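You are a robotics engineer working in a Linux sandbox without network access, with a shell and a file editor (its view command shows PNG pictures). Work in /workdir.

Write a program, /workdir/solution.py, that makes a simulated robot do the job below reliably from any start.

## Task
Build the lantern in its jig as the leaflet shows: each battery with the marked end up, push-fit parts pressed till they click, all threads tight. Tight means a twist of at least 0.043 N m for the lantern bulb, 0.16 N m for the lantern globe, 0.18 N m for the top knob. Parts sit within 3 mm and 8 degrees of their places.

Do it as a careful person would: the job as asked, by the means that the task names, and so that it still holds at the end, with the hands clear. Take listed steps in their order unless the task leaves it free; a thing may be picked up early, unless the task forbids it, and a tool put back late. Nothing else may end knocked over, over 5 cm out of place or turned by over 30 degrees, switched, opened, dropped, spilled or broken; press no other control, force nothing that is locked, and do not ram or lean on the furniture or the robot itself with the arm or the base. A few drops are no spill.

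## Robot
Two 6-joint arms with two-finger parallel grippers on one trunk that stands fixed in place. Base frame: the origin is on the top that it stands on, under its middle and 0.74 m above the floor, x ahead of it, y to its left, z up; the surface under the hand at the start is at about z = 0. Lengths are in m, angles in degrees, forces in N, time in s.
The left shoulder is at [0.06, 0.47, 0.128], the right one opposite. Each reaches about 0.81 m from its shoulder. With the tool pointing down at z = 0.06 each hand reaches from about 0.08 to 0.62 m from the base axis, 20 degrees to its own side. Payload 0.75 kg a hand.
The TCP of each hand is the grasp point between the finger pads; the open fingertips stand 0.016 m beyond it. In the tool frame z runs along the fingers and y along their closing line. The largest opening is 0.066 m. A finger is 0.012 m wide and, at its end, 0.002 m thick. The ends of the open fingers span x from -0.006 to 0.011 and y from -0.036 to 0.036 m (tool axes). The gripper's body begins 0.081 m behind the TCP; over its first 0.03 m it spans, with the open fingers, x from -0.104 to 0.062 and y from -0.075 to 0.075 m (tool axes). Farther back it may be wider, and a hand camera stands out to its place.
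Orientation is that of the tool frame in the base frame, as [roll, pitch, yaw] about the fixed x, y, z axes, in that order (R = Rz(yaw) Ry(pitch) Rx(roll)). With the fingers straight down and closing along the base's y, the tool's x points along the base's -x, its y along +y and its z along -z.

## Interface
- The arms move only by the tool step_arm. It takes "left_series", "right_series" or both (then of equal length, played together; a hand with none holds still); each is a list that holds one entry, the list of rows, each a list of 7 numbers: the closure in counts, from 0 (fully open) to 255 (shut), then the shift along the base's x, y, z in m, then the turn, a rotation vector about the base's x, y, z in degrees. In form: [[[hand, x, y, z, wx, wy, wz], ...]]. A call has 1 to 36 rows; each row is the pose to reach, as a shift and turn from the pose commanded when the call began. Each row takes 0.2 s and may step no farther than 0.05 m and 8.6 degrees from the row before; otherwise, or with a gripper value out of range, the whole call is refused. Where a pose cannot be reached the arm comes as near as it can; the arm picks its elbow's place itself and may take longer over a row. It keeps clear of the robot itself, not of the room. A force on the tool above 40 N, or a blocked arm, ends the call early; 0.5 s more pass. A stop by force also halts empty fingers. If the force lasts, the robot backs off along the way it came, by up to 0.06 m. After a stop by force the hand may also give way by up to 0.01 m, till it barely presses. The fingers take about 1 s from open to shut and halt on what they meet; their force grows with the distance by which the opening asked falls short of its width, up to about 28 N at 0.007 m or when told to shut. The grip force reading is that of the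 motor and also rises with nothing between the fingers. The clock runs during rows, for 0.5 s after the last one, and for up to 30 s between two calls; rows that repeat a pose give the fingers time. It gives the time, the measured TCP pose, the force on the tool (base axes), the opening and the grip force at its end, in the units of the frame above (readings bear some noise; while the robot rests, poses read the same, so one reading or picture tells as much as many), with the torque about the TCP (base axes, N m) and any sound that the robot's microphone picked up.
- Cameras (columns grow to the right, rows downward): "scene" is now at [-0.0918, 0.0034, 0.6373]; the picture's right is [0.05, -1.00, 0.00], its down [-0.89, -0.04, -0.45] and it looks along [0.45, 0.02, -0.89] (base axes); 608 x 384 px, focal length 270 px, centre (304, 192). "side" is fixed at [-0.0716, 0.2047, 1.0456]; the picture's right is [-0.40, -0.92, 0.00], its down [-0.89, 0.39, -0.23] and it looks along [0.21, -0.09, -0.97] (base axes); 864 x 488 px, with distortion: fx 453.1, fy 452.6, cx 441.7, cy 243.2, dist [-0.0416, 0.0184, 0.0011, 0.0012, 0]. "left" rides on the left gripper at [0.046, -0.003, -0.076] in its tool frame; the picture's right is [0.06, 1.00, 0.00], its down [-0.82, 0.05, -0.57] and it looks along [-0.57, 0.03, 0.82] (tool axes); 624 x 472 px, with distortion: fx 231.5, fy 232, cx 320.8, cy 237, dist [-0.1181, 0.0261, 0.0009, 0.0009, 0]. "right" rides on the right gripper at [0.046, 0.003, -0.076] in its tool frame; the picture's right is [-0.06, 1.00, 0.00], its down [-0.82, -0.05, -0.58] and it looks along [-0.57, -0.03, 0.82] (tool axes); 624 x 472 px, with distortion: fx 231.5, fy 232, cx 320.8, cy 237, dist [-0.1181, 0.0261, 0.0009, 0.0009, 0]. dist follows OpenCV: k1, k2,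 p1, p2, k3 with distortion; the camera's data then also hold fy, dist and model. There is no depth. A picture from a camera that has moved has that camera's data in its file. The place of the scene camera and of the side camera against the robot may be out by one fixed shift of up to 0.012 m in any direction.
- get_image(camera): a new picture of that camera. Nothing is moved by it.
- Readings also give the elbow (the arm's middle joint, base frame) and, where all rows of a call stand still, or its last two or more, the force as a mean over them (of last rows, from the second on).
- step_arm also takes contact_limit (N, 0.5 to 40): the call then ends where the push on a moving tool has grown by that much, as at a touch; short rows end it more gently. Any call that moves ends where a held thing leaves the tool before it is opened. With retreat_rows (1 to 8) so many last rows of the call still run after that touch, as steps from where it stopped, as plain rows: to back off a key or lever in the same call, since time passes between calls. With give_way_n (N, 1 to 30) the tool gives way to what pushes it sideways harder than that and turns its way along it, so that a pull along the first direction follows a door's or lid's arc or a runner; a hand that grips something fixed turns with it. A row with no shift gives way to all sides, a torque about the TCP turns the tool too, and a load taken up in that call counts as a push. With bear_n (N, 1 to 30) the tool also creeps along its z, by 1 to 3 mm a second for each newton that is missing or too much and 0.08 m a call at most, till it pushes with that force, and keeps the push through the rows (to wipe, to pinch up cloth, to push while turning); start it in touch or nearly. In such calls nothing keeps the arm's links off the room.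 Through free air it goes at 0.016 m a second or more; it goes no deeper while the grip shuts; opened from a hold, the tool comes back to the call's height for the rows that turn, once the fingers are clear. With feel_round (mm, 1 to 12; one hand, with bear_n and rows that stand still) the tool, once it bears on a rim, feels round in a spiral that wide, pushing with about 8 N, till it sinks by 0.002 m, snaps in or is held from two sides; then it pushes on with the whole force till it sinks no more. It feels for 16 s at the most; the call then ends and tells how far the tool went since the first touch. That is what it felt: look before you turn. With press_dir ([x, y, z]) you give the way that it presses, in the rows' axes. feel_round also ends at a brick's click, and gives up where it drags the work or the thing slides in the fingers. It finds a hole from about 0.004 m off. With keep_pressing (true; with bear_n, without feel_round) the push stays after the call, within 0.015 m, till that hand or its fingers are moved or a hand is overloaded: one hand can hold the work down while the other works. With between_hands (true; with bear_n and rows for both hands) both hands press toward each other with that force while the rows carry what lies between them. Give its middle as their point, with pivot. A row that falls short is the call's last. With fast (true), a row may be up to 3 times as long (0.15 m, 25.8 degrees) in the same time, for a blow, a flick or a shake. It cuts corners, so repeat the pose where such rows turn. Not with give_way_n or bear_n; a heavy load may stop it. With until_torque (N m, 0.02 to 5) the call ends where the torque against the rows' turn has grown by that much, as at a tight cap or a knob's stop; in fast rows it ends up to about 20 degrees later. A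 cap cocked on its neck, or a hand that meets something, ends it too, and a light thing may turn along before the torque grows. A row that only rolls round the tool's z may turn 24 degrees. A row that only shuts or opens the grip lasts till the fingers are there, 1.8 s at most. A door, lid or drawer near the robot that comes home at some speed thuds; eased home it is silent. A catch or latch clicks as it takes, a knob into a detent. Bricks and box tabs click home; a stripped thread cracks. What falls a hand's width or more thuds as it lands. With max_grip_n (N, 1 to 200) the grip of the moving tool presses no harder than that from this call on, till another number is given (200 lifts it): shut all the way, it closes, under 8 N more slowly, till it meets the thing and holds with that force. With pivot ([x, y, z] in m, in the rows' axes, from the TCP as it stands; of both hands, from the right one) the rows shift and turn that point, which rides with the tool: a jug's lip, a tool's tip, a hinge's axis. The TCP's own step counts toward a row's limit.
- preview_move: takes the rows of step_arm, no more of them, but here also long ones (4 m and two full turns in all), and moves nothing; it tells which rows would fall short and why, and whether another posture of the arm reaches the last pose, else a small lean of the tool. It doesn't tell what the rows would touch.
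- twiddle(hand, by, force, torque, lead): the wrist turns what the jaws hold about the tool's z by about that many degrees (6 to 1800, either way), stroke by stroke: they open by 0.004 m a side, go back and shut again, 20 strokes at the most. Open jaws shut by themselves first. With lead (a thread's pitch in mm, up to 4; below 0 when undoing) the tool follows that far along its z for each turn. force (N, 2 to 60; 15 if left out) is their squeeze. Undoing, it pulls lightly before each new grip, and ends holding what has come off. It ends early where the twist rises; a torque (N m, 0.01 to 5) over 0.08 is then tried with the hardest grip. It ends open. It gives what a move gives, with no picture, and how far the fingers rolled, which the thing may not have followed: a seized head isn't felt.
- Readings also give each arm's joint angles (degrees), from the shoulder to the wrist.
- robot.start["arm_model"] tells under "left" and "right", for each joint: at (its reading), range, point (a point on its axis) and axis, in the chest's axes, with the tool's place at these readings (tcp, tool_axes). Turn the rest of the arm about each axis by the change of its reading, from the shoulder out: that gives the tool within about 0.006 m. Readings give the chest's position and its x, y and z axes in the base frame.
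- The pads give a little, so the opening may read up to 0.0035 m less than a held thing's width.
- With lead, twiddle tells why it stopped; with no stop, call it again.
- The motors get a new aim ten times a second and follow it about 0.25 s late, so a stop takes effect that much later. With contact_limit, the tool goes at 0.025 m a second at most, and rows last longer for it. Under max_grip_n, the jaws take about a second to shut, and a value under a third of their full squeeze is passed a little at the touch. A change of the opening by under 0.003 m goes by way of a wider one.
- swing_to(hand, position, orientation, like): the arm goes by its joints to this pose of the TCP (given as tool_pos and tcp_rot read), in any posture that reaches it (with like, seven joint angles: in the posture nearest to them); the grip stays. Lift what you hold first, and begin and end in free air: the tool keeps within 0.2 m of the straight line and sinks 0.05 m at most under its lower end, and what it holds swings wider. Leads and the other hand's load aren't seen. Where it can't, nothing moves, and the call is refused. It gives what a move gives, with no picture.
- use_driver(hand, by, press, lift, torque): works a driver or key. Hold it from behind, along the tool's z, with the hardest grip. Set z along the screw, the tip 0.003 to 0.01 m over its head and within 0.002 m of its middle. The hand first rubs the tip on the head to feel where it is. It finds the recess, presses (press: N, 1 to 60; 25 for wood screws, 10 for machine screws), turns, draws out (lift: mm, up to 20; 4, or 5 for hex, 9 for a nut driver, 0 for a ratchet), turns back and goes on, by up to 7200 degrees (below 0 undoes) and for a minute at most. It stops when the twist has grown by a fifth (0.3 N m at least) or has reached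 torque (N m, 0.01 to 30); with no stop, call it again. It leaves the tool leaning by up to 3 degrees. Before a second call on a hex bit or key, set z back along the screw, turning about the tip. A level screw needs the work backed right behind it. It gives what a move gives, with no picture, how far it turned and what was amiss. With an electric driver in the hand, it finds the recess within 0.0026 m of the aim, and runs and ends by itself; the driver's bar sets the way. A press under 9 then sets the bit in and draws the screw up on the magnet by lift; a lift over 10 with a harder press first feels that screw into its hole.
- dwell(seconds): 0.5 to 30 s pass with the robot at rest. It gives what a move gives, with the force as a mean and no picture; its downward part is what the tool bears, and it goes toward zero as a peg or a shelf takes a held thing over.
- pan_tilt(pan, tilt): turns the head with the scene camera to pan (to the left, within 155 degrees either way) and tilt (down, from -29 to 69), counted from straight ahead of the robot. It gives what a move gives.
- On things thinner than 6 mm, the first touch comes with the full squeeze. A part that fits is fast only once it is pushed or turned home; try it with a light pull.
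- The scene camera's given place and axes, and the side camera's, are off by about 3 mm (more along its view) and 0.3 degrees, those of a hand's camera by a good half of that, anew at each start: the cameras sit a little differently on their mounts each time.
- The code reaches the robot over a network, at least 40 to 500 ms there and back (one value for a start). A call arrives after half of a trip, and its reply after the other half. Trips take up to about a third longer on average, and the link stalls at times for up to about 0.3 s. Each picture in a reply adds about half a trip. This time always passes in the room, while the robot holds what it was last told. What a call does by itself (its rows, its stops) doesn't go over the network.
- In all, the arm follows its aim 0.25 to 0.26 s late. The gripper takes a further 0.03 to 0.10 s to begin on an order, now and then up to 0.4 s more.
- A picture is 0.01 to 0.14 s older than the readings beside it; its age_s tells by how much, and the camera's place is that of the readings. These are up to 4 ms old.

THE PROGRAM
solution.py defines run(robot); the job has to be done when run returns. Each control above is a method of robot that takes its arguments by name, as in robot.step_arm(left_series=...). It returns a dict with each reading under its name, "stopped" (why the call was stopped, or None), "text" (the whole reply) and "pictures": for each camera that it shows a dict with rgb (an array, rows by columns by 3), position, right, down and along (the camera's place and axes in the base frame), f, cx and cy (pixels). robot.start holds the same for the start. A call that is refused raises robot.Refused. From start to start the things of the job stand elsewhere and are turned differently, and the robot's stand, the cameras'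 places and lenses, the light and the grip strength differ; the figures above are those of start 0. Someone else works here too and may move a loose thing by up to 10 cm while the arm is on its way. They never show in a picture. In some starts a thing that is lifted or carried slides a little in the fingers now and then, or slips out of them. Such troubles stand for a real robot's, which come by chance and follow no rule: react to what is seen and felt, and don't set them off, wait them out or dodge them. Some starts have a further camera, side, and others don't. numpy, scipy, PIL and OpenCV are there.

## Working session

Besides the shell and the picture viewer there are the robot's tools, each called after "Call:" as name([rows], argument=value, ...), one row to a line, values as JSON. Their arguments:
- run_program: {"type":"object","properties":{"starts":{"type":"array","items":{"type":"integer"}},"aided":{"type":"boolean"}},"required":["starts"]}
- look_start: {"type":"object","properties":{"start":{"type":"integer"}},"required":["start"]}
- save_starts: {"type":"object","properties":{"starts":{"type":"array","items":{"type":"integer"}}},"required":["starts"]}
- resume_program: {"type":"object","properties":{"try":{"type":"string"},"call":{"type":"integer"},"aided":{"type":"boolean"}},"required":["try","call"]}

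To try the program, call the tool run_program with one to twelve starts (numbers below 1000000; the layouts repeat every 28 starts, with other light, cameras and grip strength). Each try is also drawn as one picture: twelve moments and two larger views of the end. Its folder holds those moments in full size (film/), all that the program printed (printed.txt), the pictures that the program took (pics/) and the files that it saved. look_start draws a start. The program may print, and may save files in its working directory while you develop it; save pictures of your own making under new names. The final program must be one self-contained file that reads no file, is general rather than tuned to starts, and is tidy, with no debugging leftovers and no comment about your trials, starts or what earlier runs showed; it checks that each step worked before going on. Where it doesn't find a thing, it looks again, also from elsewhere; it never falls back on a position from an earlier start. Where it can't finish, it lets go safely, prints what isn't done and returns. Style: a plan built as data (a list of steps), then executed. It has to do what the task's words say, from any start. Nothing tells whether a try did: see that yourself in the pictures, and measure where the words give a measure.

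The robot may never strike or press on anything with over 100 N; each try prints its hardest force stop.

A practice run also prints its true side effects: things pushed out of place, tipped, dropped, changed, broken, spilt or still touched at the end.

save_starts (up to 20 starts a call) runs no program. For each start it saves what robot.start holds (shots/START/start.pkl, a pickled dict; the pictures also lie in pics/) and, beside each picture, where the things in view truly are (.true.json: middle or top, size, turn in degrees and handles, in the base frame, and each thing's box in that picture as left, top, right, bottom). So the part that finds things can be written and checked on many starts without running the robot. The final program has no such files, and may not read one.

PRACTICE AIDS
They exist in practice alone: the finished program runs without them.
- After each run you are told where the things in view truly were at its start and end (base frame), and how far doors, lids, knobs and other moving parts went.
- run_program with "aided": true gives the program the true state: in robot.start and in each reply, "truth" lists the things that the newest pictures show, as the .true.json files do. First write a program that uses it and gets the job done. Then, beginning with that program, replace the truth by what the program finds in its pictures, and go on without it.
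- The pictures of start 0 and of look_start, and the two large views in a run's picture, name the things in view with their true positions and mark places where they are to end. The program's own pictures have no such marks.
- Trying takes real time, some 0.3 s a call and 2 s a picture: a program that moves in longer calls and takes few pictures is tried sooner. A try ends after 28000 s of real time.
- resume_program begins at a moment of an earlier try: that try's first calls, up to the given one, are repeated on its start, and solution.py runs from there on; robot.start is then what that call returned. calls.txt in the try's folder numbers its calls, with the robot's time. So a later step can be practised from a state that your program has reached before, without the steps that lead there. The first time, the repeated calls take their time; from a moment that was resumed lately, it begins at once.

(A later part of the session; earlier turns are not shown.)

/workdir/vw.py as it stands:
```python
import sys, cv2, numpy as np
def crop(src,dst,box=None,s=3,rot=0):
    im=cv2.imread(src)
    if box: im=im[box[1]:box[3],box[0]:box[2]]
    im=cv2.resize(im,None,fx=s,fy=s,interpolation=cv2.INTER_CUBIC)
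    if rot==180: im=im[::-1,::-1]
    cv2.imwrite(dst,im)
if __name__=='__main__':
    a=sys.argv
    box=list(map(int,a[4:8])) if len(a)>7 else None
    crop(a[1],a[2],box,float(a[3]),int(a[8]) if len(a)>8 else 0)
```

```bash
cd /workdir; cat > ortho0.py <<'E'
import pickle,json,numpy as np,cv2
def proj(p,P):
    P=np.asarray(P,float)
    d=P-p['position']
    z=d@p['along']; x=(d@p['right'])/z; y=(d@p['down'])/z
    if 'dist' in p:
        k1,k2,p1,p2,k3=p['dist']; r2=x*x+y*y
        s=1+k1*r2+k2*r2*r2+k3*r2**3
        x,y=x*s+2*p1*x*y+p2*(r2+2*x*x), y*s+p1*(r2+2*y*y)+2*p2*x*y
    return np.stack([p['cx']+p['f']*x,p['cy']+p.get('fy',p['f'])*y],-1)
def ortho(p,x0,x1,y0,y1,res,z=0):
    xs=np.arange(x1,x0,-res); ys=np.arange(y1,y0,-res)
    X,Y=np.meshgrid(xs,ys,indexing='ij')
    uv=proj(p,np.stack([X,Y,np.full_like(X,z)],-1)).astype(np.float32)
    return cv2.remap(p['rgb'],uv[...,0],uv[...,1],cv2.INTER_CUBIC)
if __name__=='__main__':
  for g in range(7):
    ims=[]
    for s in range(g*4,g*4+4):
        d=pickle.load(open(f'shots/{s}/start.pkl','rb'))
        im=ortho(d['pictures']['side'],-0.1,0.65,-0.45,0.65,0.0012)
        im=np.ascontiguousarray(im)
        cv2.putText(im,str(s),(5,25),0,0.9,(255,0,0),2)
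        ims.append(im)
    cv2.imwrite(f'v/lay{g}.png',np.vstack([np.hstack(ims[:2]),np.hstack(ims[2:])])[...,::-1])
E
python3 ortho0.py
```

```text
(no output)
```

View /workdir/v/lay0.png

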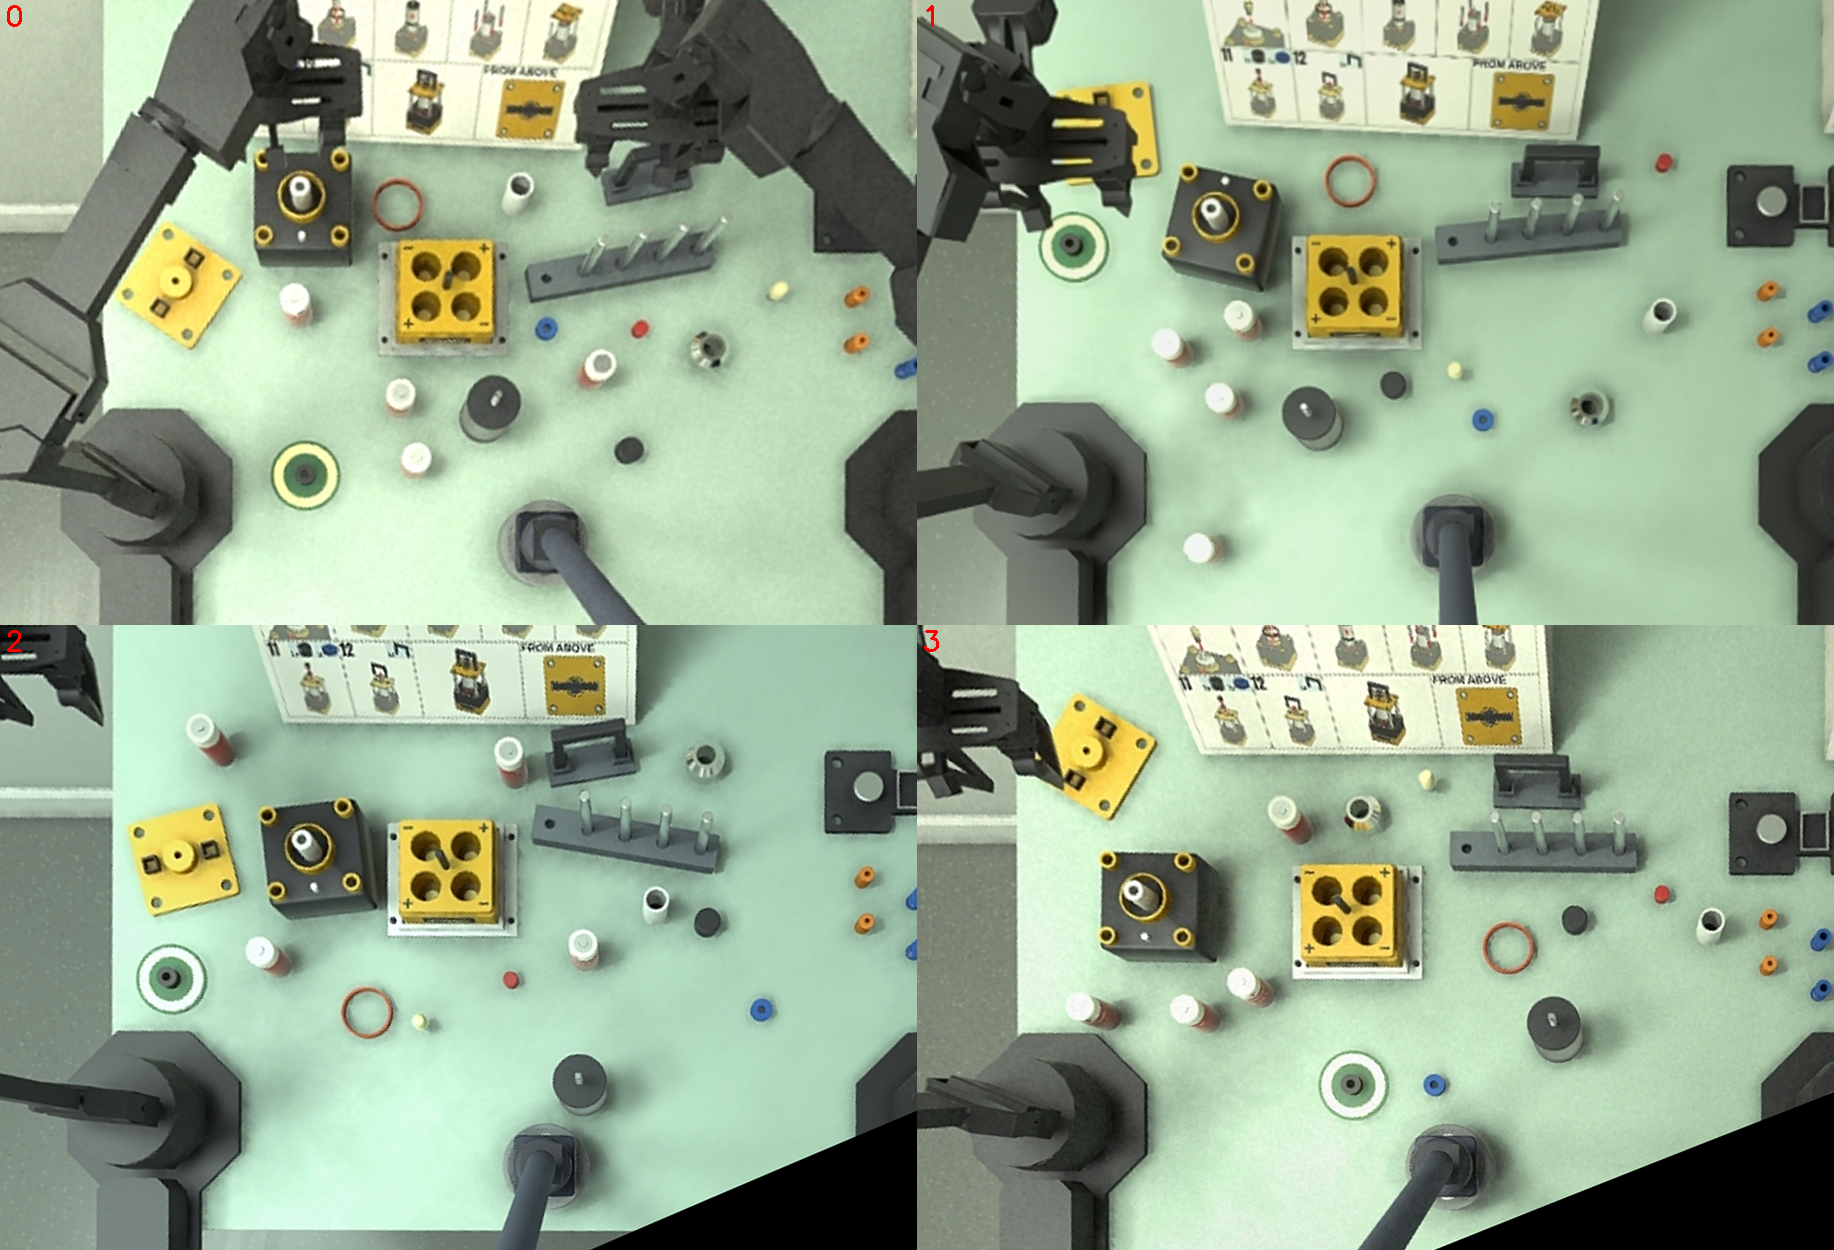

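View /workdir/v/lay1.png

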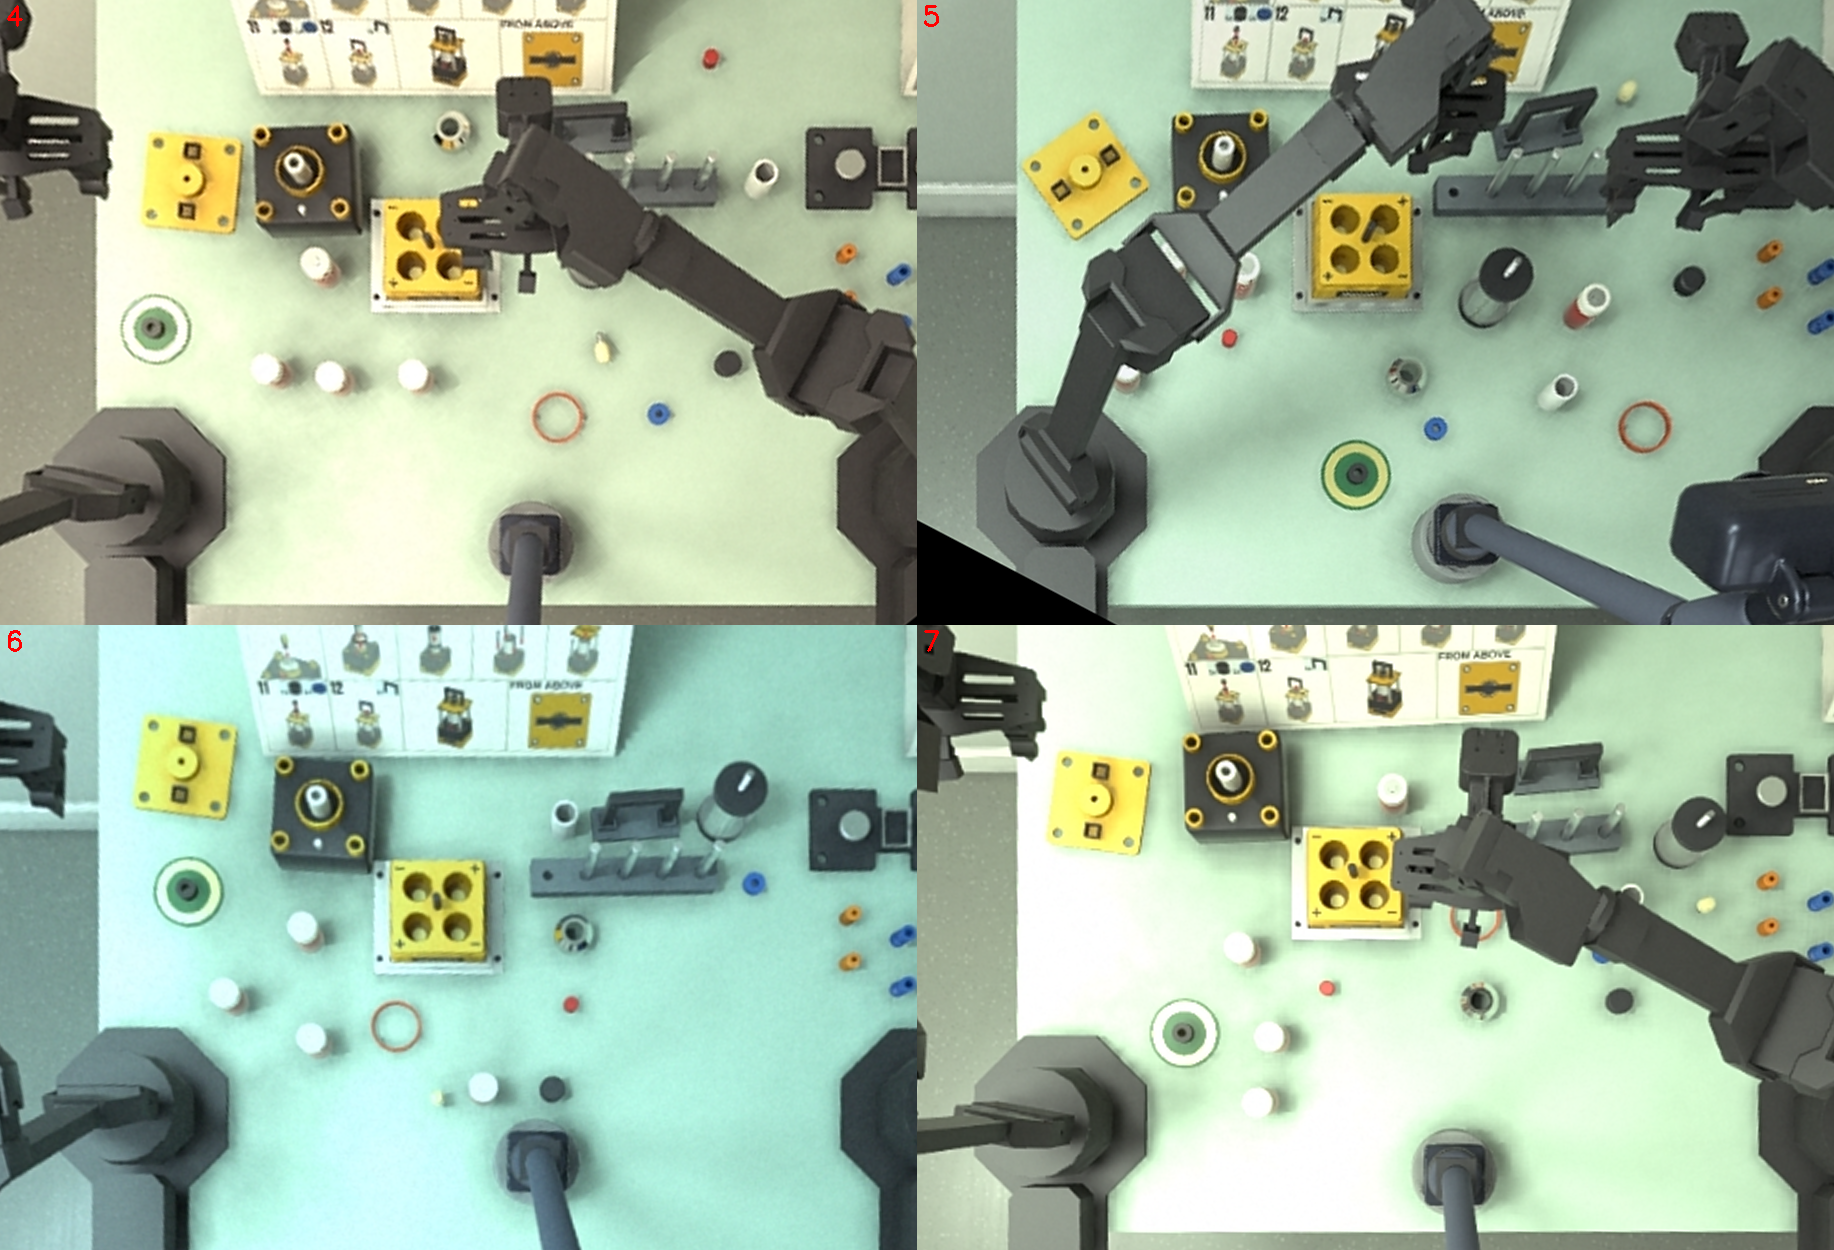

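```bash
cd /workdir; cat > solution.py <<'E'
import numpy as np, pickle, time
from scipy.spatial.transform import Rotation as Ro
def R(rpy): return Ro.from_euler('xyz',rpy,degrees=True)
def run(robot):
    st=robot.start
    print(st.get('truth'))
    cmd={h:(np.array(st[h+'_tool_pos']),R(st[h+'_tcp_rot'])) for h in ('left','right')}
    log=[]
    def move(h,p,rot,g=0):
        p0,r0=cmd[h]
        d=np.array(p)-p0; w=(rot*r0.inv()).as_rotvec(degrees=True)
        n=int(max(np.linalg.norm(d)/0.03,np.linalg.norm(w)/7,1))+1
        rows=[[g,*(d*(i+1)/n),*(w*(i+1)/n)] for i in range(n)]
        rows+= [rows[-1]]*2
        t=time.time()
        r=robot.step_arm(**{h+'_series':[rows]})
        cmd[h]=(np.array(p),rot)
        print('----',p,rot.as_euler('xyz',degrees=True),time.time()-t); print(r['text']); print(r.keys(), r['pictures'].keys())
        return r
    def pic(c):
        t=time.time()
        r=robot.get_image(camera=c)
        print('img',time.time()-t,r['text'],r.keys())
        log.append(r)
    D=R([180,0,180])
    move('right',[0.35,-0.35,0.3],D)
    for (p,pitch) in [([0.36,0.25,0.25],-25),([0.40,0.15,0.22],-25),([0.40,0.05,0.22],-25),([0.40,0.15,0.17],-10),([0.40,0.25,0.17],-10),([0.42,0.25,0.27],-25),([0.42,0.10,0.27],-25)]:
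        move('left',p,Ro.from_euler('y',pitch,degrees=True)*D)
        pic('left')
    pic('side'); pic('scene')
    pickle.dump(log,open('log.pkl','wb'))
E
```

```text
(no output)
```

Call:
run_program(starts=[0], aided=true)

```text
start 0: the program ran to its end; ended at 17 s after 17 calls; force stops 0; side effects: none; picture: runs/004_start0/film.png
truly, at the start (base frame, m): large battery middle [0.203, -0.061, 0.031], turned 83.0 degrees; large battery middle [0.096, 0.149, 0.031], turned 46.0 degrees; large battery middle [0.169, 0.167, 0.031], turned 113.0 degrees; large battery middle [0.277, 0.288, 0.031], turned -63.0 degrees; contact disc middle [0.083, 0.28, 0.008], turned 47.0 degrees; reflector cone middle [0.231, -0.199, 0.014], turned 151.0 degrees; diffuser tube middle [0.41, 0.03, 0.024], turned -138.0 degrees; globe gasket middle [0.407, 0.17, 0.004], turned 115.0 degrees; lantern hood middle [0.311, 0.433, 0.009], turned 146.0 degrees; sealing washer middle [0.259, -0.009, 0.004], turned -105.0 degrees; battery cover middle [0.39, 0.28, 0.045], turned -90.0 degrees; switch button middle [0.258, -0.12, 0.008], turned 47.0 degrees; lantern bulb middle [0.299, -0.277, 0.019], turned 102.0 degrees; lantern globe middle [0.153, 0.065, 0.062], turned 131.0 degrees; guard bar middle [0.322, -0.049, 0.058], turned -79.0 degrees; guard bar middle [0.331, -0.094, 0.058], turned -79.0 degrees
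truly, at the end (base frame, m): large battery middle [0.203, -0.061, 0.031], turned 83.0 degrees; large battery middle [0.096, 0.149, 0.031], turned 46.0 degrees; large battery middle [0.169, 0.167, 0.031], turned 113.0 degrees; large battery middle [0.277, 0.288, 0.031], turned -63.0 degrees; contact disc middle [0.083, 0.28, 0.008], turned 47.0 degrees; reflector cone middle [0.231, -0.199, 0.014], turned 151.0 degrees; diffuser tube middle [0.41, 0.03, 0.024], turned -138.0 degrees; globe gasket middle [0.407, 0.17, 0.004], turned 115.0 degrees; lantern hood middle [0.311, 0.433, 0.009], turned 146.0 degrees; sealing washer middle [0.259, -0.009, 0.004], turned -105.0 degrees; battery cover middle [0.39, 0.28, 0.045], turned -90.0 degrees; switch button middle [0.258, -0.12, 0.008], turned 47.0 degrees; lantern bulb middle [0.299, -0.277, 0.019], turned 102.0 degrees; lantern globe middle [0.153, 0.065, 0.062], turned 131.0 degrees; guard bar middle [0.322, -0.049, 0.058], turned -79.0 degrees; guard bar middle [0.331, -0.094, 0.058], turned -79.0 degrees
.4331]
left joints allow a turn about the tool's z of: [210.0, -130.0]
chest position: [-0.0003, -0.0001, 0.1282]
chest axes: [[1.0, 0.0, 0.0], [0.0, 1.0, 0.0], [0.0, 0.0, 1.0]]
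head pan, tilt: [2.9, 63.2]
dict_keys(['stopped', 'text', 'clock', 'left_tool_pos', 'left_tcp_rot', 'left_ft_force', 'left_mean force', 'left_moment', 'left_grip_width', 'left_gripper_force', 'left_joint angles', 'left_elbow', 'right_tool_pos', 'right_tcp_rot', 'right_ft_force', 'right_mean force', 'right_moment', 'right_grip_width', 'right_gripper_force', 'right_joint angles', 'right_elbow', "left joints allow a turn about the tool's z of", 'chest position', 'chest axes', 'head pan, tilt', 'truth', 'pictures']) dict_keys([])
img 0.8476433753967285 taken dict_keys(['stopped', 'text', 'taken', 'truth', 'pictures'])
---- [0.42, 0.1, 0.27] [180.  25. 180.] 1.3497252464294434
clock: 16.8
left_tool_pos: [0.4194, 0.101, 0.2658]
left_tcp_rot: [179.6, 25.0, 179.6]
left_ft_force: [-6.0, 8.9, -5.2]
left_mean force: [-5.44, 8.02, -5.17]
left_moment: [-0.11, -0.06, -0.06]
left_grip_width: 0.066
left_gripper_force: 0.1
left_joint angles: [53.4, 22.0, 0.0, 55.8, -20.0, 87.1, 51.4]
left_elbow: [0.1599, 0.3349, 0.384]
right_tool_pos: [0.3531, -0.3491, 0.3024]
right_tcp_rot: [179.4, -0.7, -180.0]
right_ft_force: [3.6, 1.9, 0.5]
right_mean force: [3.51, 1.63, 1.34]
right_moment: [-0.02, -0.01, -0.02]
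right_grip_width: 0.066
right_gripper_force: 0.1
right_joint angles: [21.9, -6.2, 0.0, 82.9, 0.8, 103.8, 22.1]
right_elbow: [0.085, -0.46, 0.4331]
left joints allow a turn about the tool's z of: [220.0, -120.0]
chest position: [-0.0003, -0.0001, 0.1282]
chest axes: [[1.0, 0.0, 0.0], [0.0, 1.0, 0.0], [0.0, 0.0, 1.0]]
head pan, tilt: [2.9, 63.2]
dict_keys(['stopped', 'text', 'clock', 'left_tool_pos', 'left_tcp_rot', 'left_ft_force', 'left_mean force', 'left_moment', 'left_grip_width', 'left_gripper_force', 'left_joint angles', 'left_elbow', 'right_tool_pos', 'right_tcp_rot', 'right_ft_force', 'right_mean force', 'right_moment', 'right_grip_width', 'right_gripper_force', 'right_joint angles', 'right_elbow', "left joints allow a turn about the tool's z of", 'chest position', 'chest axes', 'head pan, tilt', 'truth', 'pictures']) dict_keys([])
img 1.2478938102722168 taken dict_keys(['stopped', 'text', 'taken', 'truth', 'pictures'])
img 1.0195412635803223 taken dict_keys(['stopped', 'text', 'taken', 'truth', 'pictures'])
img 0.5200598239898682 taken dict_keys(['stopped', 'text', 'taken', 'truth', 'pictures'])
```

```bash
cd /workdir; ls -R runs/004_start0; cat runs/004_start0/calls.txt | cut -c1-200; head -c 6000 runs/004_start0/printed.txt; ls; cat runs/004_start0/pics/*left.json | head -c 1500
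```

```text
runs/004_start0:
calls.txt
film
film.png
log.pkl
pics
printed.txt
solution.py

runs/004_start0/film:
00_0s.png
01_0s.png
02_5s.png
03_5s.png
04_11s.png
05_11s.png
06_17s.png
07_17s.png
08_17s.png
09_17s.png
10_17s.png
11_17s.png

runs/004_start0/pics:
000_left.json
000_left.png
000_right.json
000_right.png
000_scene.json
000_scene.png
000_side.json
000_side.png
003_left.json
003_left.png
006_left.json
006_left.png
008_left.json
008_left.png
011_left.json
011_left.png
013_left.json
013_left.png
015_left.json
015_left.png
018_left.json
018_left.png
019_side.json
019_side.png
020_scene.json
020_scene.png
1 3.2 s step_arm
2 5.0 s step_arm
3 5.0 s get_image
4 6.9 s step_arm
5 7.1 s get_image
6 8.9 s step_arm
7 9.0 s get_image
8 10.8 s step_arm
9 10.9 s get_image
10 12.7 s step_arm
11 12.7 s get_image
12 14.5 s step_arm
13 14.6 s get_image
14 16.8 s step_arm
15 16.9 s get_image
16 17.0 s get_image
17 17.1 s get_image
[{'name': 'large battery', 'centre': [0.203, -0.061, 0.031], 'size': [0.033, 0.033, 0.061], 'yaw': 83.0, 'tilt': 0, 'foot_top_z': [0.0, 0.061]}, {'name': 'large battery', 'centre': [0.096, 0.149, 0.031], 'size': [0.033, 0.033, 0.061], 'yaw': 46.0, 'tilt': 0, 'foot_top_z': [0.0, 0.061]}, {'name': 'large battery', 'centre': [0.169, 0.167, 0.031], 'size': [0.033, 0.033, 0.061], 'yaw': 113.0, 'tilt': 0, 'foot_top_z': [0.0, 0.061]}, {'name': 'large battery', 'centre': [0.277, 0.288, 0.031], 'size': [0.033, 0.033, 0.061], 'yaw': -63.0, 'tilt': 0, 'foot_top_z': [0.0, 0.061]}, {'name': 'contact disc', 'centre': [0.083, 0.28, 0.008], 'size': [0.084, 0.084, 0.015], 'yaw': 47.0, 'tilt': 0, 'foot_top_z': [0.0, 0.015]}, {'name': 'reflector cone', 'centre': [0.231, -0.199, 0.014], 'size': [0.045, 0.045, 0.027], 'yaw': 151.0, 'tilt': 0, 'foot_top_z': [0.0, 0.027]},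 {'name': 'diffuser tube', 'centre': [0.41, 0.03, 0.024], 'size': [0.029, 0.029, 0.048], 'yaw': -138.0, 'tilt': 0, 'foot_top_z': [0.0, 0.048]}, {'name': 'globe gasket', 'centre': [0.407, 0.17, 0.004], 'size': [0.06, 0.06, 0.008], 'yaw': 115.0, 'tilt': 0, 'foot_top_z': [0.0, 0.008]}, {'name': 'lantern hood', 'centre': [0.311, 0.433, 0.009], 'size': [0.112, 0.112, 0.018], 'yaw': 146.0, 'tilt': 0, 'foot_top_z': [0.0, 0.018]}, {'name': 'sealing washer', 'centre': [0.259, -0.009, 0.004], 'size': [0.026, 0.026, 0.008], 'yaw': -105.0, 'tilt': 0, 'foot_top_z': [0.0, 0.008]}, {'name': 'battery cover', 'centre': [0.39, 0.28, 0.045], 'size': [0.112, 0.112, 0.089], 'yaw': -90.0, 'tilt': 0, 'foot_top_z': [0.0, 0.089]}, {'name': 'switch button', 'centre': [0.258, -0.12, 0.008], 'size': [0.018, 0.018, 0.015], 'yaw': 47.0, 'tilt': 0, 'foot_top_z': [0.0, 0.015]}, {'name': 'lantern bulb', 'centre': [0.299, -0.277, 0.019], 'size': [0.017, 0.017, 0.037], 'yaw': 102.0, 'tilt': 0, 'foot_top_z': [0.0, 0.037]}, {'name': 'lantern globe', 'centre': [0.153, 0.065, 0.062], 'size': [0.06, 0.06, 0.124], 'yaw': 131.0, 'tilt': 0, 'foot_top_z': [0.0, 0.124]}, {'name': 'guard bar', 'centre': [0.322, -0.049, 0.058], 'size': [0.012, 0.012, 0.104], 'yaw': -79.0, 'tilt': 0, 'foot_top_z': [0.006, 0.11]}, {'name': 'guard bar', 'centre': [0.331, -0.094, 0.058], 'size': [0.012, 0.012, 0.104], 'yaw': -79.0, 'tilt': 0, 'foot_top_z': [0.006, 0.11]}]
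---- [0.35, -0.35, 0.3] [180.   0. 180.] 1.8458495140075684
clock: 3.2
left_tool_pos: [0.3452, 0.2878, 0.2628]
left_tcp_rot: [179.5, -0.5, 179.9]
left_ft_force: [1.0, -0.2, 0.8]
left_mean force: [0.64, -0.04, 1.08]
left_moment: [0.09, 0.12, -0.02]
left_grip_width: 0.066
left_gripper_force: 0.1
left_joint angles: [32.6, -3.2, 0.0, 87.1, -0.1, 96.7, 32.5]
left_elbow: [0.096, 0.4471, 0.431]
right_tool_pos: [0.355, -0.3485, 0.3023]
right_tcp_rot: [179.4, -0.6, -180.0]
right_ft_force: [7.4, 2.7, 4.5]
right_mean force: [6.82, 2.54, 3.99]
right_moment: [0.01, 0.01, -0.01]
right_grip_width: 0.066
right_gripper_force: 0.0
right_joint angles: [21.9, -5.9, 0.0, 82.5, 0.8, 103.8, 22.1]
right_elbow: [0.0861, -0.4589, 0.4331]
right joints allow a turn about the tool's z of: [150.0, -190.0]
chest position: [-0.0003, -0.0001, 0.1282]
chest axes: [[1.0, 0.0, 0.0], [0.0, 1.0, 0.0], [0.0, 0.0, 1.0]]
head pan, tilt: [2.9, 63.2]
dict_keys(['stopped', 'text', 'clock', 'left_tool_pos', 'left_tcp_rot', 'left_ft_force', 'left_mean force', 'left_moment', 'left_grip_width', 'left_gripper_force', 'left_joint angles', 'left_elbow', 'right_tool_pos', 'right_tcp_rot', 'right_ft_force', 'right_mean force', 'right_moment', 'right_grip_width', 'right_gripper_force', 'right_joint angles', 'right_elbow', "right joints allow a turn about the tool's z of", 'chest position', 'chest axes', 'head pan, tilt', 'truth', 'pictures']) dict_keys([])
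---- [0.36, 0.25, 0.25] [180.  25. 180.] 1.5783178806304932
clock: 5.0
left_tool_pos: [0.3626, 0.2485, 0.2449]
left_tcp_rot: [179.3, 24.2, 179.5]
left_ft_force: [5.0, -4.3, 3.7]
left_mean force: [4.89, -4.83, 2.62]
left_moment: [0.08, 0.15, 0.05]
left_grip_width: 0.066
left_gripper_force: 0.1
left_joint angles: [45.3, -8.6, 0.0, 99.9, -18.1, 72.4, 47.9]
left_elbow: [0.0699, 0.4599, 0.4338]
right_tool_pos: [0.3547, -0.3487, 0.3021]
right_tcp_rot: [179.4, -0.7, -180.0]
right_ft_force: [5.7, 2.6, 4.7]
right_mean force: [6.3, 2.4, 3.86]
right_moment: [0.0, 0.01, 0.0]
right_grip_width: 0.066
right_gripper_force: 0.0
right_joint angles: [21.9, -5.9, 0.0, 82.6, 0.8, 103.8, 22.1]
right_elbow: [0.086, -0.4601, 0.4329]
left joints allow a turn about the tool's z of: [220.0, -120.0]
chest position: [-0.0003, -0.0001, 0.1282]
chest axes: [[1.0, 0.0, 0.0], [0.0, 1.0, 0.0], [0.0, 0.0, 1.0]]
head pan, tilt: [2.9, 63.2]
dict_keys(['stopped', 'text', 'clock', 'left_tool_pos', 'left_tcp_rot', 'left_ft_force', 'left_mean force', 'left_moment', 'left_grip_width', 'left_gripper_force', 'left_joint angles', 'left_elbow', 'right_tool_pos', 'right_tcp_rot', 'right_ft_force', 'right_mean force', 'right_moment', 'right_grip_width', 'right_gripper_force', 'right_joint angles', 'right_elbow', "left joints allow a turn about the tool's z of", 'chest position', 'chest axes', 'head pan, tilt', 'truth', 'pictures']) dict_keys([])
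img 1.2154626846313477 taken dict_keys(['stopped', 'text', 'taken', 'truth', 'pictures'])
---- [0.4, 0.15, 0.22] [180.  25. 180.] 1.8862488269805908
clock: 6.9
left_tool_pos: [0.3991, 0.1519, 0.2178]
left_tcp_rot: [179.8, 24.8, 179.6]
left_ft_force: [-3.6, 6.4, -2.9]
left_mean force: [-3.93, 6.09, -3.3]
left_moment: [-0.11, 0.02, -0.05]
left_grip_width: 0.066
left_gripper_force: 0.0
left_joint angles: [51.3, 9.6, 0.0, 83.2, -20.0, 72.2, 54.5]
left_elbow: [0.128, 0.385, 0.4139]
right_tool_pos: [0.3545, -0.3485, 0.3021]
right_tcp_rot: [179.4, -0.7, -180.0]
right_ft_force: [5.4, 3.0, 2.8]
right_mean force: [5.67, 2.4, 3.54]
right_moment: [0.02, 0.03, 0.03]
right_grip_width: 0.066
right_gripper_force: 0.0
right_joint angles: [21.9, -6.0, 0.0, 82.7, 0.8, 103.8, 22.1]
right_elbow: [0.086, -0.4601, 0.4329]
left joints allow a turn about the tool's z of: [ortho0.py
pics
runs
shots
solution.py
start0
v
vw.py
{"position": [0.3001, 0.2837, 0.3392], "right": [-0.0584, 0.9982, 0.008], "down": [0.8223, 0.0435, 0.5675], "along": [0.5661, 0.0397, -0.8233], "f": 231.5, "cx": 320.8, "cy": 237.0, "fy": 232.0, "dist": [-0.1181, 0.0261, 0.0009, 0.0009, 0], "model": "radial", "age_s": 0.042}{"position": [0.2894, 0.2449, 0.2952], "right": [-0.0507, 0.9986, -0.0134], "down": [0.5096, 0.0374, 0.8595], "along": [0.8589, 0.0368, -0.5108], "f": 231.5, "cx": 320.8, "cy": 237.0, "fy": 232.0, "dist": [-0.1181, 0.0261, 0.0009, 0.0009, 0], "model": "radial", "age_s": 0.036}{"position": [0.3254, 0.1487, 0.2672], "right": [-0.0484, 0.9985, -0.022], "down": [0.501, 0.0434, 0.8643], "along": [0.8641, 0.0308, -0.5024], "f": 231.5, "cx": 320.8, "cy": 237.0, "fy": 232.0, "dist": [-0.1181, 0.0261, 0.0009, 0.0009, 0], "model": "radial", "age_s": 0.025}{"position": [0.3257, 0.048, 0.2645], "right": [-0.0477, 0.9987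, -0.0196], "down": [0.5011, 0.0408, 0.8644], "along": [0.8641, 0.0314, -0.5024], "f": 231.5, "cx": 320.8, "cy": 237.0, "fy": 232.0, "dist": [-0.1181, 0.0261, 0.0009, 0.0009, 0], "model": "radial", "age_s": 0.035}{"position": [0.3416, 0.1444, 0.2245], "right": [-0.0628, 0.9979, 0.0132], "down": [0.7162, 0.0359, 0.697], "along": [0.6951, 0.0531, -0.717], "f": 231.5, "cx": 320.8, "cy": 237.0, "fy": 232.0, "dist": [-0.1181, 0.0261, 0.0009, 0.0009, 0], "model": "radial", "age_s": 0.033}{"position": [0.3431, 0.2441, 0.2293], "right": [-0.0633, 0.998, 0.0028], "down": [0.7163, 0.0435, 0.6964], "along": [0.694
```

View /workdir/runs/004_start0/film.png

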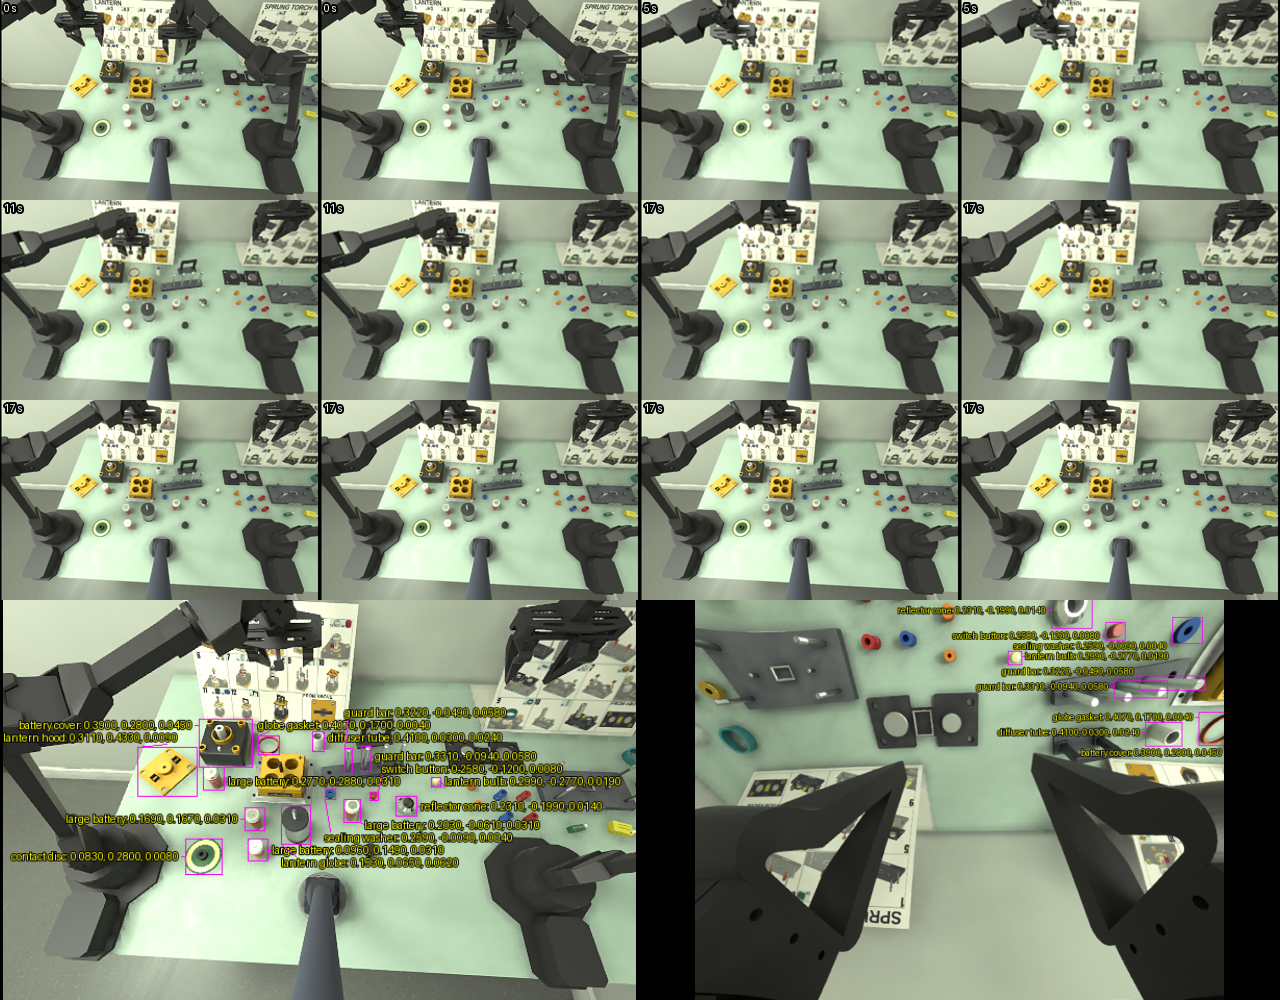

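```bash
cd /workdir; python3 -c "
import cv2,numpy as np
ims=[cv2.imread(f'runs/004_start0/pics/{n:03d}_left.png')[::-1,::-1] for n in (3,6,8,11,13,15)]
cv2.imwrite('v/a.png',np.vstack([np.hstack(ims[:3]),np.hstack(ims[3:])]))"
```

```text
(no output)
```

View /workdir/v/a.png

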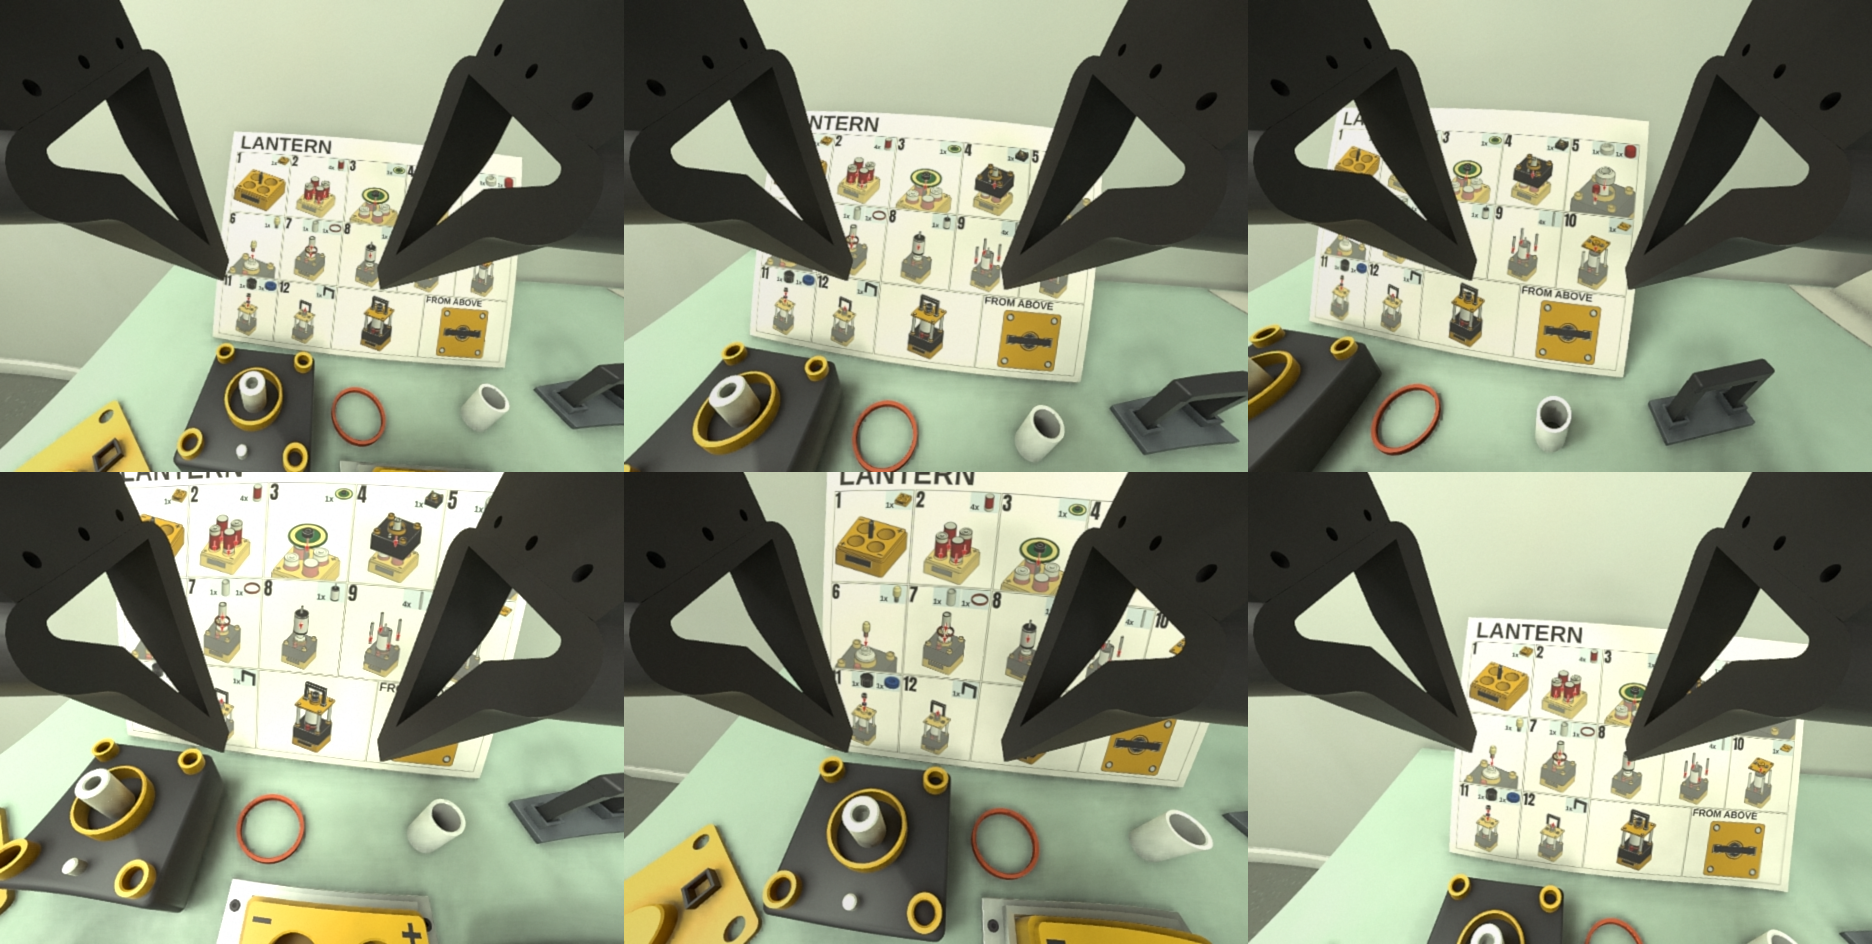

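```bash
cd /workdir; cat > solution.py <<'E'
import numpy as np, pickle, time
from scipy.spatial.transform import Rotation as Ro
def R(rpy): return Ro.from_euler('xyz',rpy,degrees=True)
def run(robot):
    import os,sys
    print(os.getcwd(), os.listdir('.'), os.path.exists('/workdir/vw.py'), os.cpu_count())
    st=robot.start
    cmd={h:(np.array(st[h+'_tool_pos']),R(st[h+'_tcp_rot'])) for h in ('left','right')}
    log=[]; last={}
    def move(h,p,rot,g=0):
        p0,r0=cmd[h]
        d=np.array(p)-p0; w=(rot*r0.inv()).as_rotvec(degrees=True)
        n=int(max(np.linalg.norm(d)/0.03,np.linalg.norm(w)/7,1))+1
        rows=[[g,*(d*(i+1)/n),*(w*(i+1)/n)] for i in range(n)]
        rows+= [rows[-1]]*1
        r=robot.step_arm(**{h+'_series':[rows]})
        cmd[h]=(np.array(p),rot)
        if r['stopped']: print(r['text'])
        last['r']=r
        return r
    def pic(c,tag=''):
        r=robot.get_image(camera=c)
        log.append((tag,c,last['r'],r))
    D=R([180,0,180])
    def Y(a): return Ro.from_euler('y',a,degrees=True)
    def Z(a): return Ro.from_euler('z',a,degrees=True)
    move('right',[0.35,-0.35,0.3],D)
    for (x,z,ys) in [(0.50,0.20,(0.28,0.2,0.12,0.04,-0.03)),(0.47,0.135,(-0.03,0.04,0.12,0.2,0.28))]:
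        for y in ys:
            move('left',[x,y,z],Y(-10)*D); pic('left','leaf')
    move('left',[0.42,0.28,0.2],D)
    def look(h,tag,x,y,z,pitch=0,yaw=0,up=0.16):
        p=cmd[h][0]
        move(h,[p[0],p[1],max(up,p[2])],cmd[h][1])
        rot=Z(yaw)*Y(pitch)*D
        move(h,[x,y,max(up,z)],rot); move(h,[x,y,z],rot); pic(h,tag)
    look('left','cover',0.39,0.28,0.125)
    look('left','cover',0.39,0.28,0.125,yaw=-60)
    look('left','cover',0.34,0.28,0.11,pitch=-20)
    look('left','hood',0.311,0.433,0.06)
    look('left','hood',0.311,0.433,0.05,yaw=-60)
    look('left','bat',0.277,0.288,0.095,yaw=-30)
    look('left','base',0.29,0.12,0.11)
    look('left','base',0.29,0.12,0.11,yaw=-70)
    look('left','gasket',0.407,0.17,0.05,yaw=-30)
    look('left','disc',0.083,0.28,0.05,yaw=-80)
    look('left','globe',0.153,0.065,0.16,yaw=-60)
    look('left','globe',0.153,0.11,0.12,yaw=-90,pitch=-20)
    look('left','x',0.3,0.4,0.25)
    look('right','bat',0.203,-0.061,0.095,yaw=60)
    look('right','cone',0.231,-0.199,0.055,yaw=40)
    look('right','bulb',0.299,-0.277,0.065,yaw=30)
    look('right','button',0.258,-0.12,0.05,yaw=10)
    look('right','washer',0.25,-0.009,0.05,yaw=10)
    look('right','knob',0.11,-0.105,0.05,yaw=70)
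    look('right','bars',0.325,-0.07,0.14,yaw=10)
    look('right','handle',0.42,-0.11,0.11,yaw=10)
    look('right','tube',0.41,0.03,0.08,yaw=30)
    pickle.dump(log,open('log.pkl','wb'))
E
```

```text
(no output)
```

Call:
run_program(starts=[0])

```text
start 0: the program ran to its end; ended at 130 s after 110 calls; force stops 1, the hardest at 40 N; side effects: none; picture: runs/005_start0/film.png
truly, at the start (base frame, m): large battery middle [0.203, -0.061, 0.031], turned 83.0 degrees; large battery middle [0.096, 0.149, 0.031], turned 46.0 degrees; large battery middle [0.169, 0.167, 0.031], turned 113.0 degrees; large battery middle [0.277, 0.288, 0.031], turned -63.0 degrees; contact disc middle [0.083, 0.28, 0.008], turned 47.0 degrees; reflector cone middle [0.231, -0.199, 0.014], turned 151.0 degrees; diffuser tube middle [0.41, 0.03, 0.024], turned -138.0 degrees; globe gasket middle [0.407, 0.17, 0.004], turned 115.0 degrees; lantern hood middle [0.311, 0.433, 0.009], turned 146.0 degrees; sealing washer middle [0.259, -0.009, 0.004], turned -105.0 degrees; battery cover middle [0.39, 0.28, 0.045], turned -90.0 degrees; switch button middle [0.258, -0.12, 0.008], turned 47.0 degrees; lantern bulb middle [0.299, -0.277, 0.019], turned 102.0 degrees; lantern globe middle [0.153, 0.065, 0.062], turned 131.0 degrees; guard bar middle [0.322, -0.049, 0.058], turned -79.0 degrees; guard bar middle [0.331, -0.094, 0.058], turned -79.0 degrees
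truly, at the end (base frame, m): large battery middle [0.203, -0.061, 0.031], turned 83.0 degrees; large battery middle [0.096, 0.149, 0.031], turned 46.0 degrees; large battery middle [0.169, 0.167, 0.031], turned 113.0 degrees; large battery middle [0.277, 0.288, 0.031], turned -63.0 degrees; contact disc middle [0.083, 0.28, 0.008], turned 47.0 degrees; reflector cone middle [0.231, -0.199, 0.014], turned 151.0 degrees; diffuser tube middle [0.41, 0.03, 0.024], turned -138.0 degrees; globe gasket middle [0.407, 0.17, 0.004], turned 115.0 degrees; lantern hood middle [0.311, 0.433, 0.009], turned 146.0 degrees; sealing washer middle [0.259, -0.009, 0.004], turned -105.0 degrees; battery cover middle [0.391, 0.279, 0.045], turned -90.0 degrees; switch button middle [0.258, -0.12, 0.008], turned 47.0 degrees; lantern bulb middle [0.299, -0.277, 0.019], turned 102.0 degrees; lantern globe middle [0.153, 0.065, 0.062], turned 131.0 degrees; guard bar middle [0.322, -0.049, 0.058], turned -79.0 degrees; guard bar middle [0.331, -0.094, 0.058], turned -79.0 degrees
/workdir/runs/005_start0 ['.link', 'solution.py', 'printed.txt', 'pics'] True 2
clock: 62.9
left_tool_pos: [0.4054, 0.3041, 0.1059]
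left_tcp_rot: [-179.5, 1.1, 150.0]
left_ft_force: [-3.9, 1.5, -2.3]
left_moment: [-0.09, -0.09, 0.02]
left_grip_width: 0.066
left_gripper_force: 0.0
left_joint angles: [25.4, 8.1, 0.0, 103.7, 0.6, 67.3, -4.9]
left_elbow: [0.151, 0.427, 0.4171]
right_tool_pos: [0.3514, -0.3499, 0.305]
right_tcp_rot: [179.2, -0.2, 180.0]
right_ft_force: [2.3, 1.2, 2.0]
right_moment: [-0.1, 0.2, 0.03]
right_grip_width: 0.066
right_gripper_force: 0.1
right_joint angles: [21.9, -6.8, 0.0, 83.0, 0.8, 103.8, 22.0]
right_elbow: [0.0821, -0.461, 0.433]
left joints allow a turn about the tool's z of: [170.0, -180.0]
chest position: [-0.0003, -0.0001, 0.1282]
chest axes: [[1.0, 0.0, 0.0], [0.0, 1.0, 0.0], [0.0, 0.0, 1.0]]
head pan, tilt: [2.9, 63.2]
stops so far: 1, the hardest at 40 N
stopped in row 5 (left hand): the force on the tool passed its limit at 40 N (the readings are from after the stop); the commanded pose is now the measured one
```

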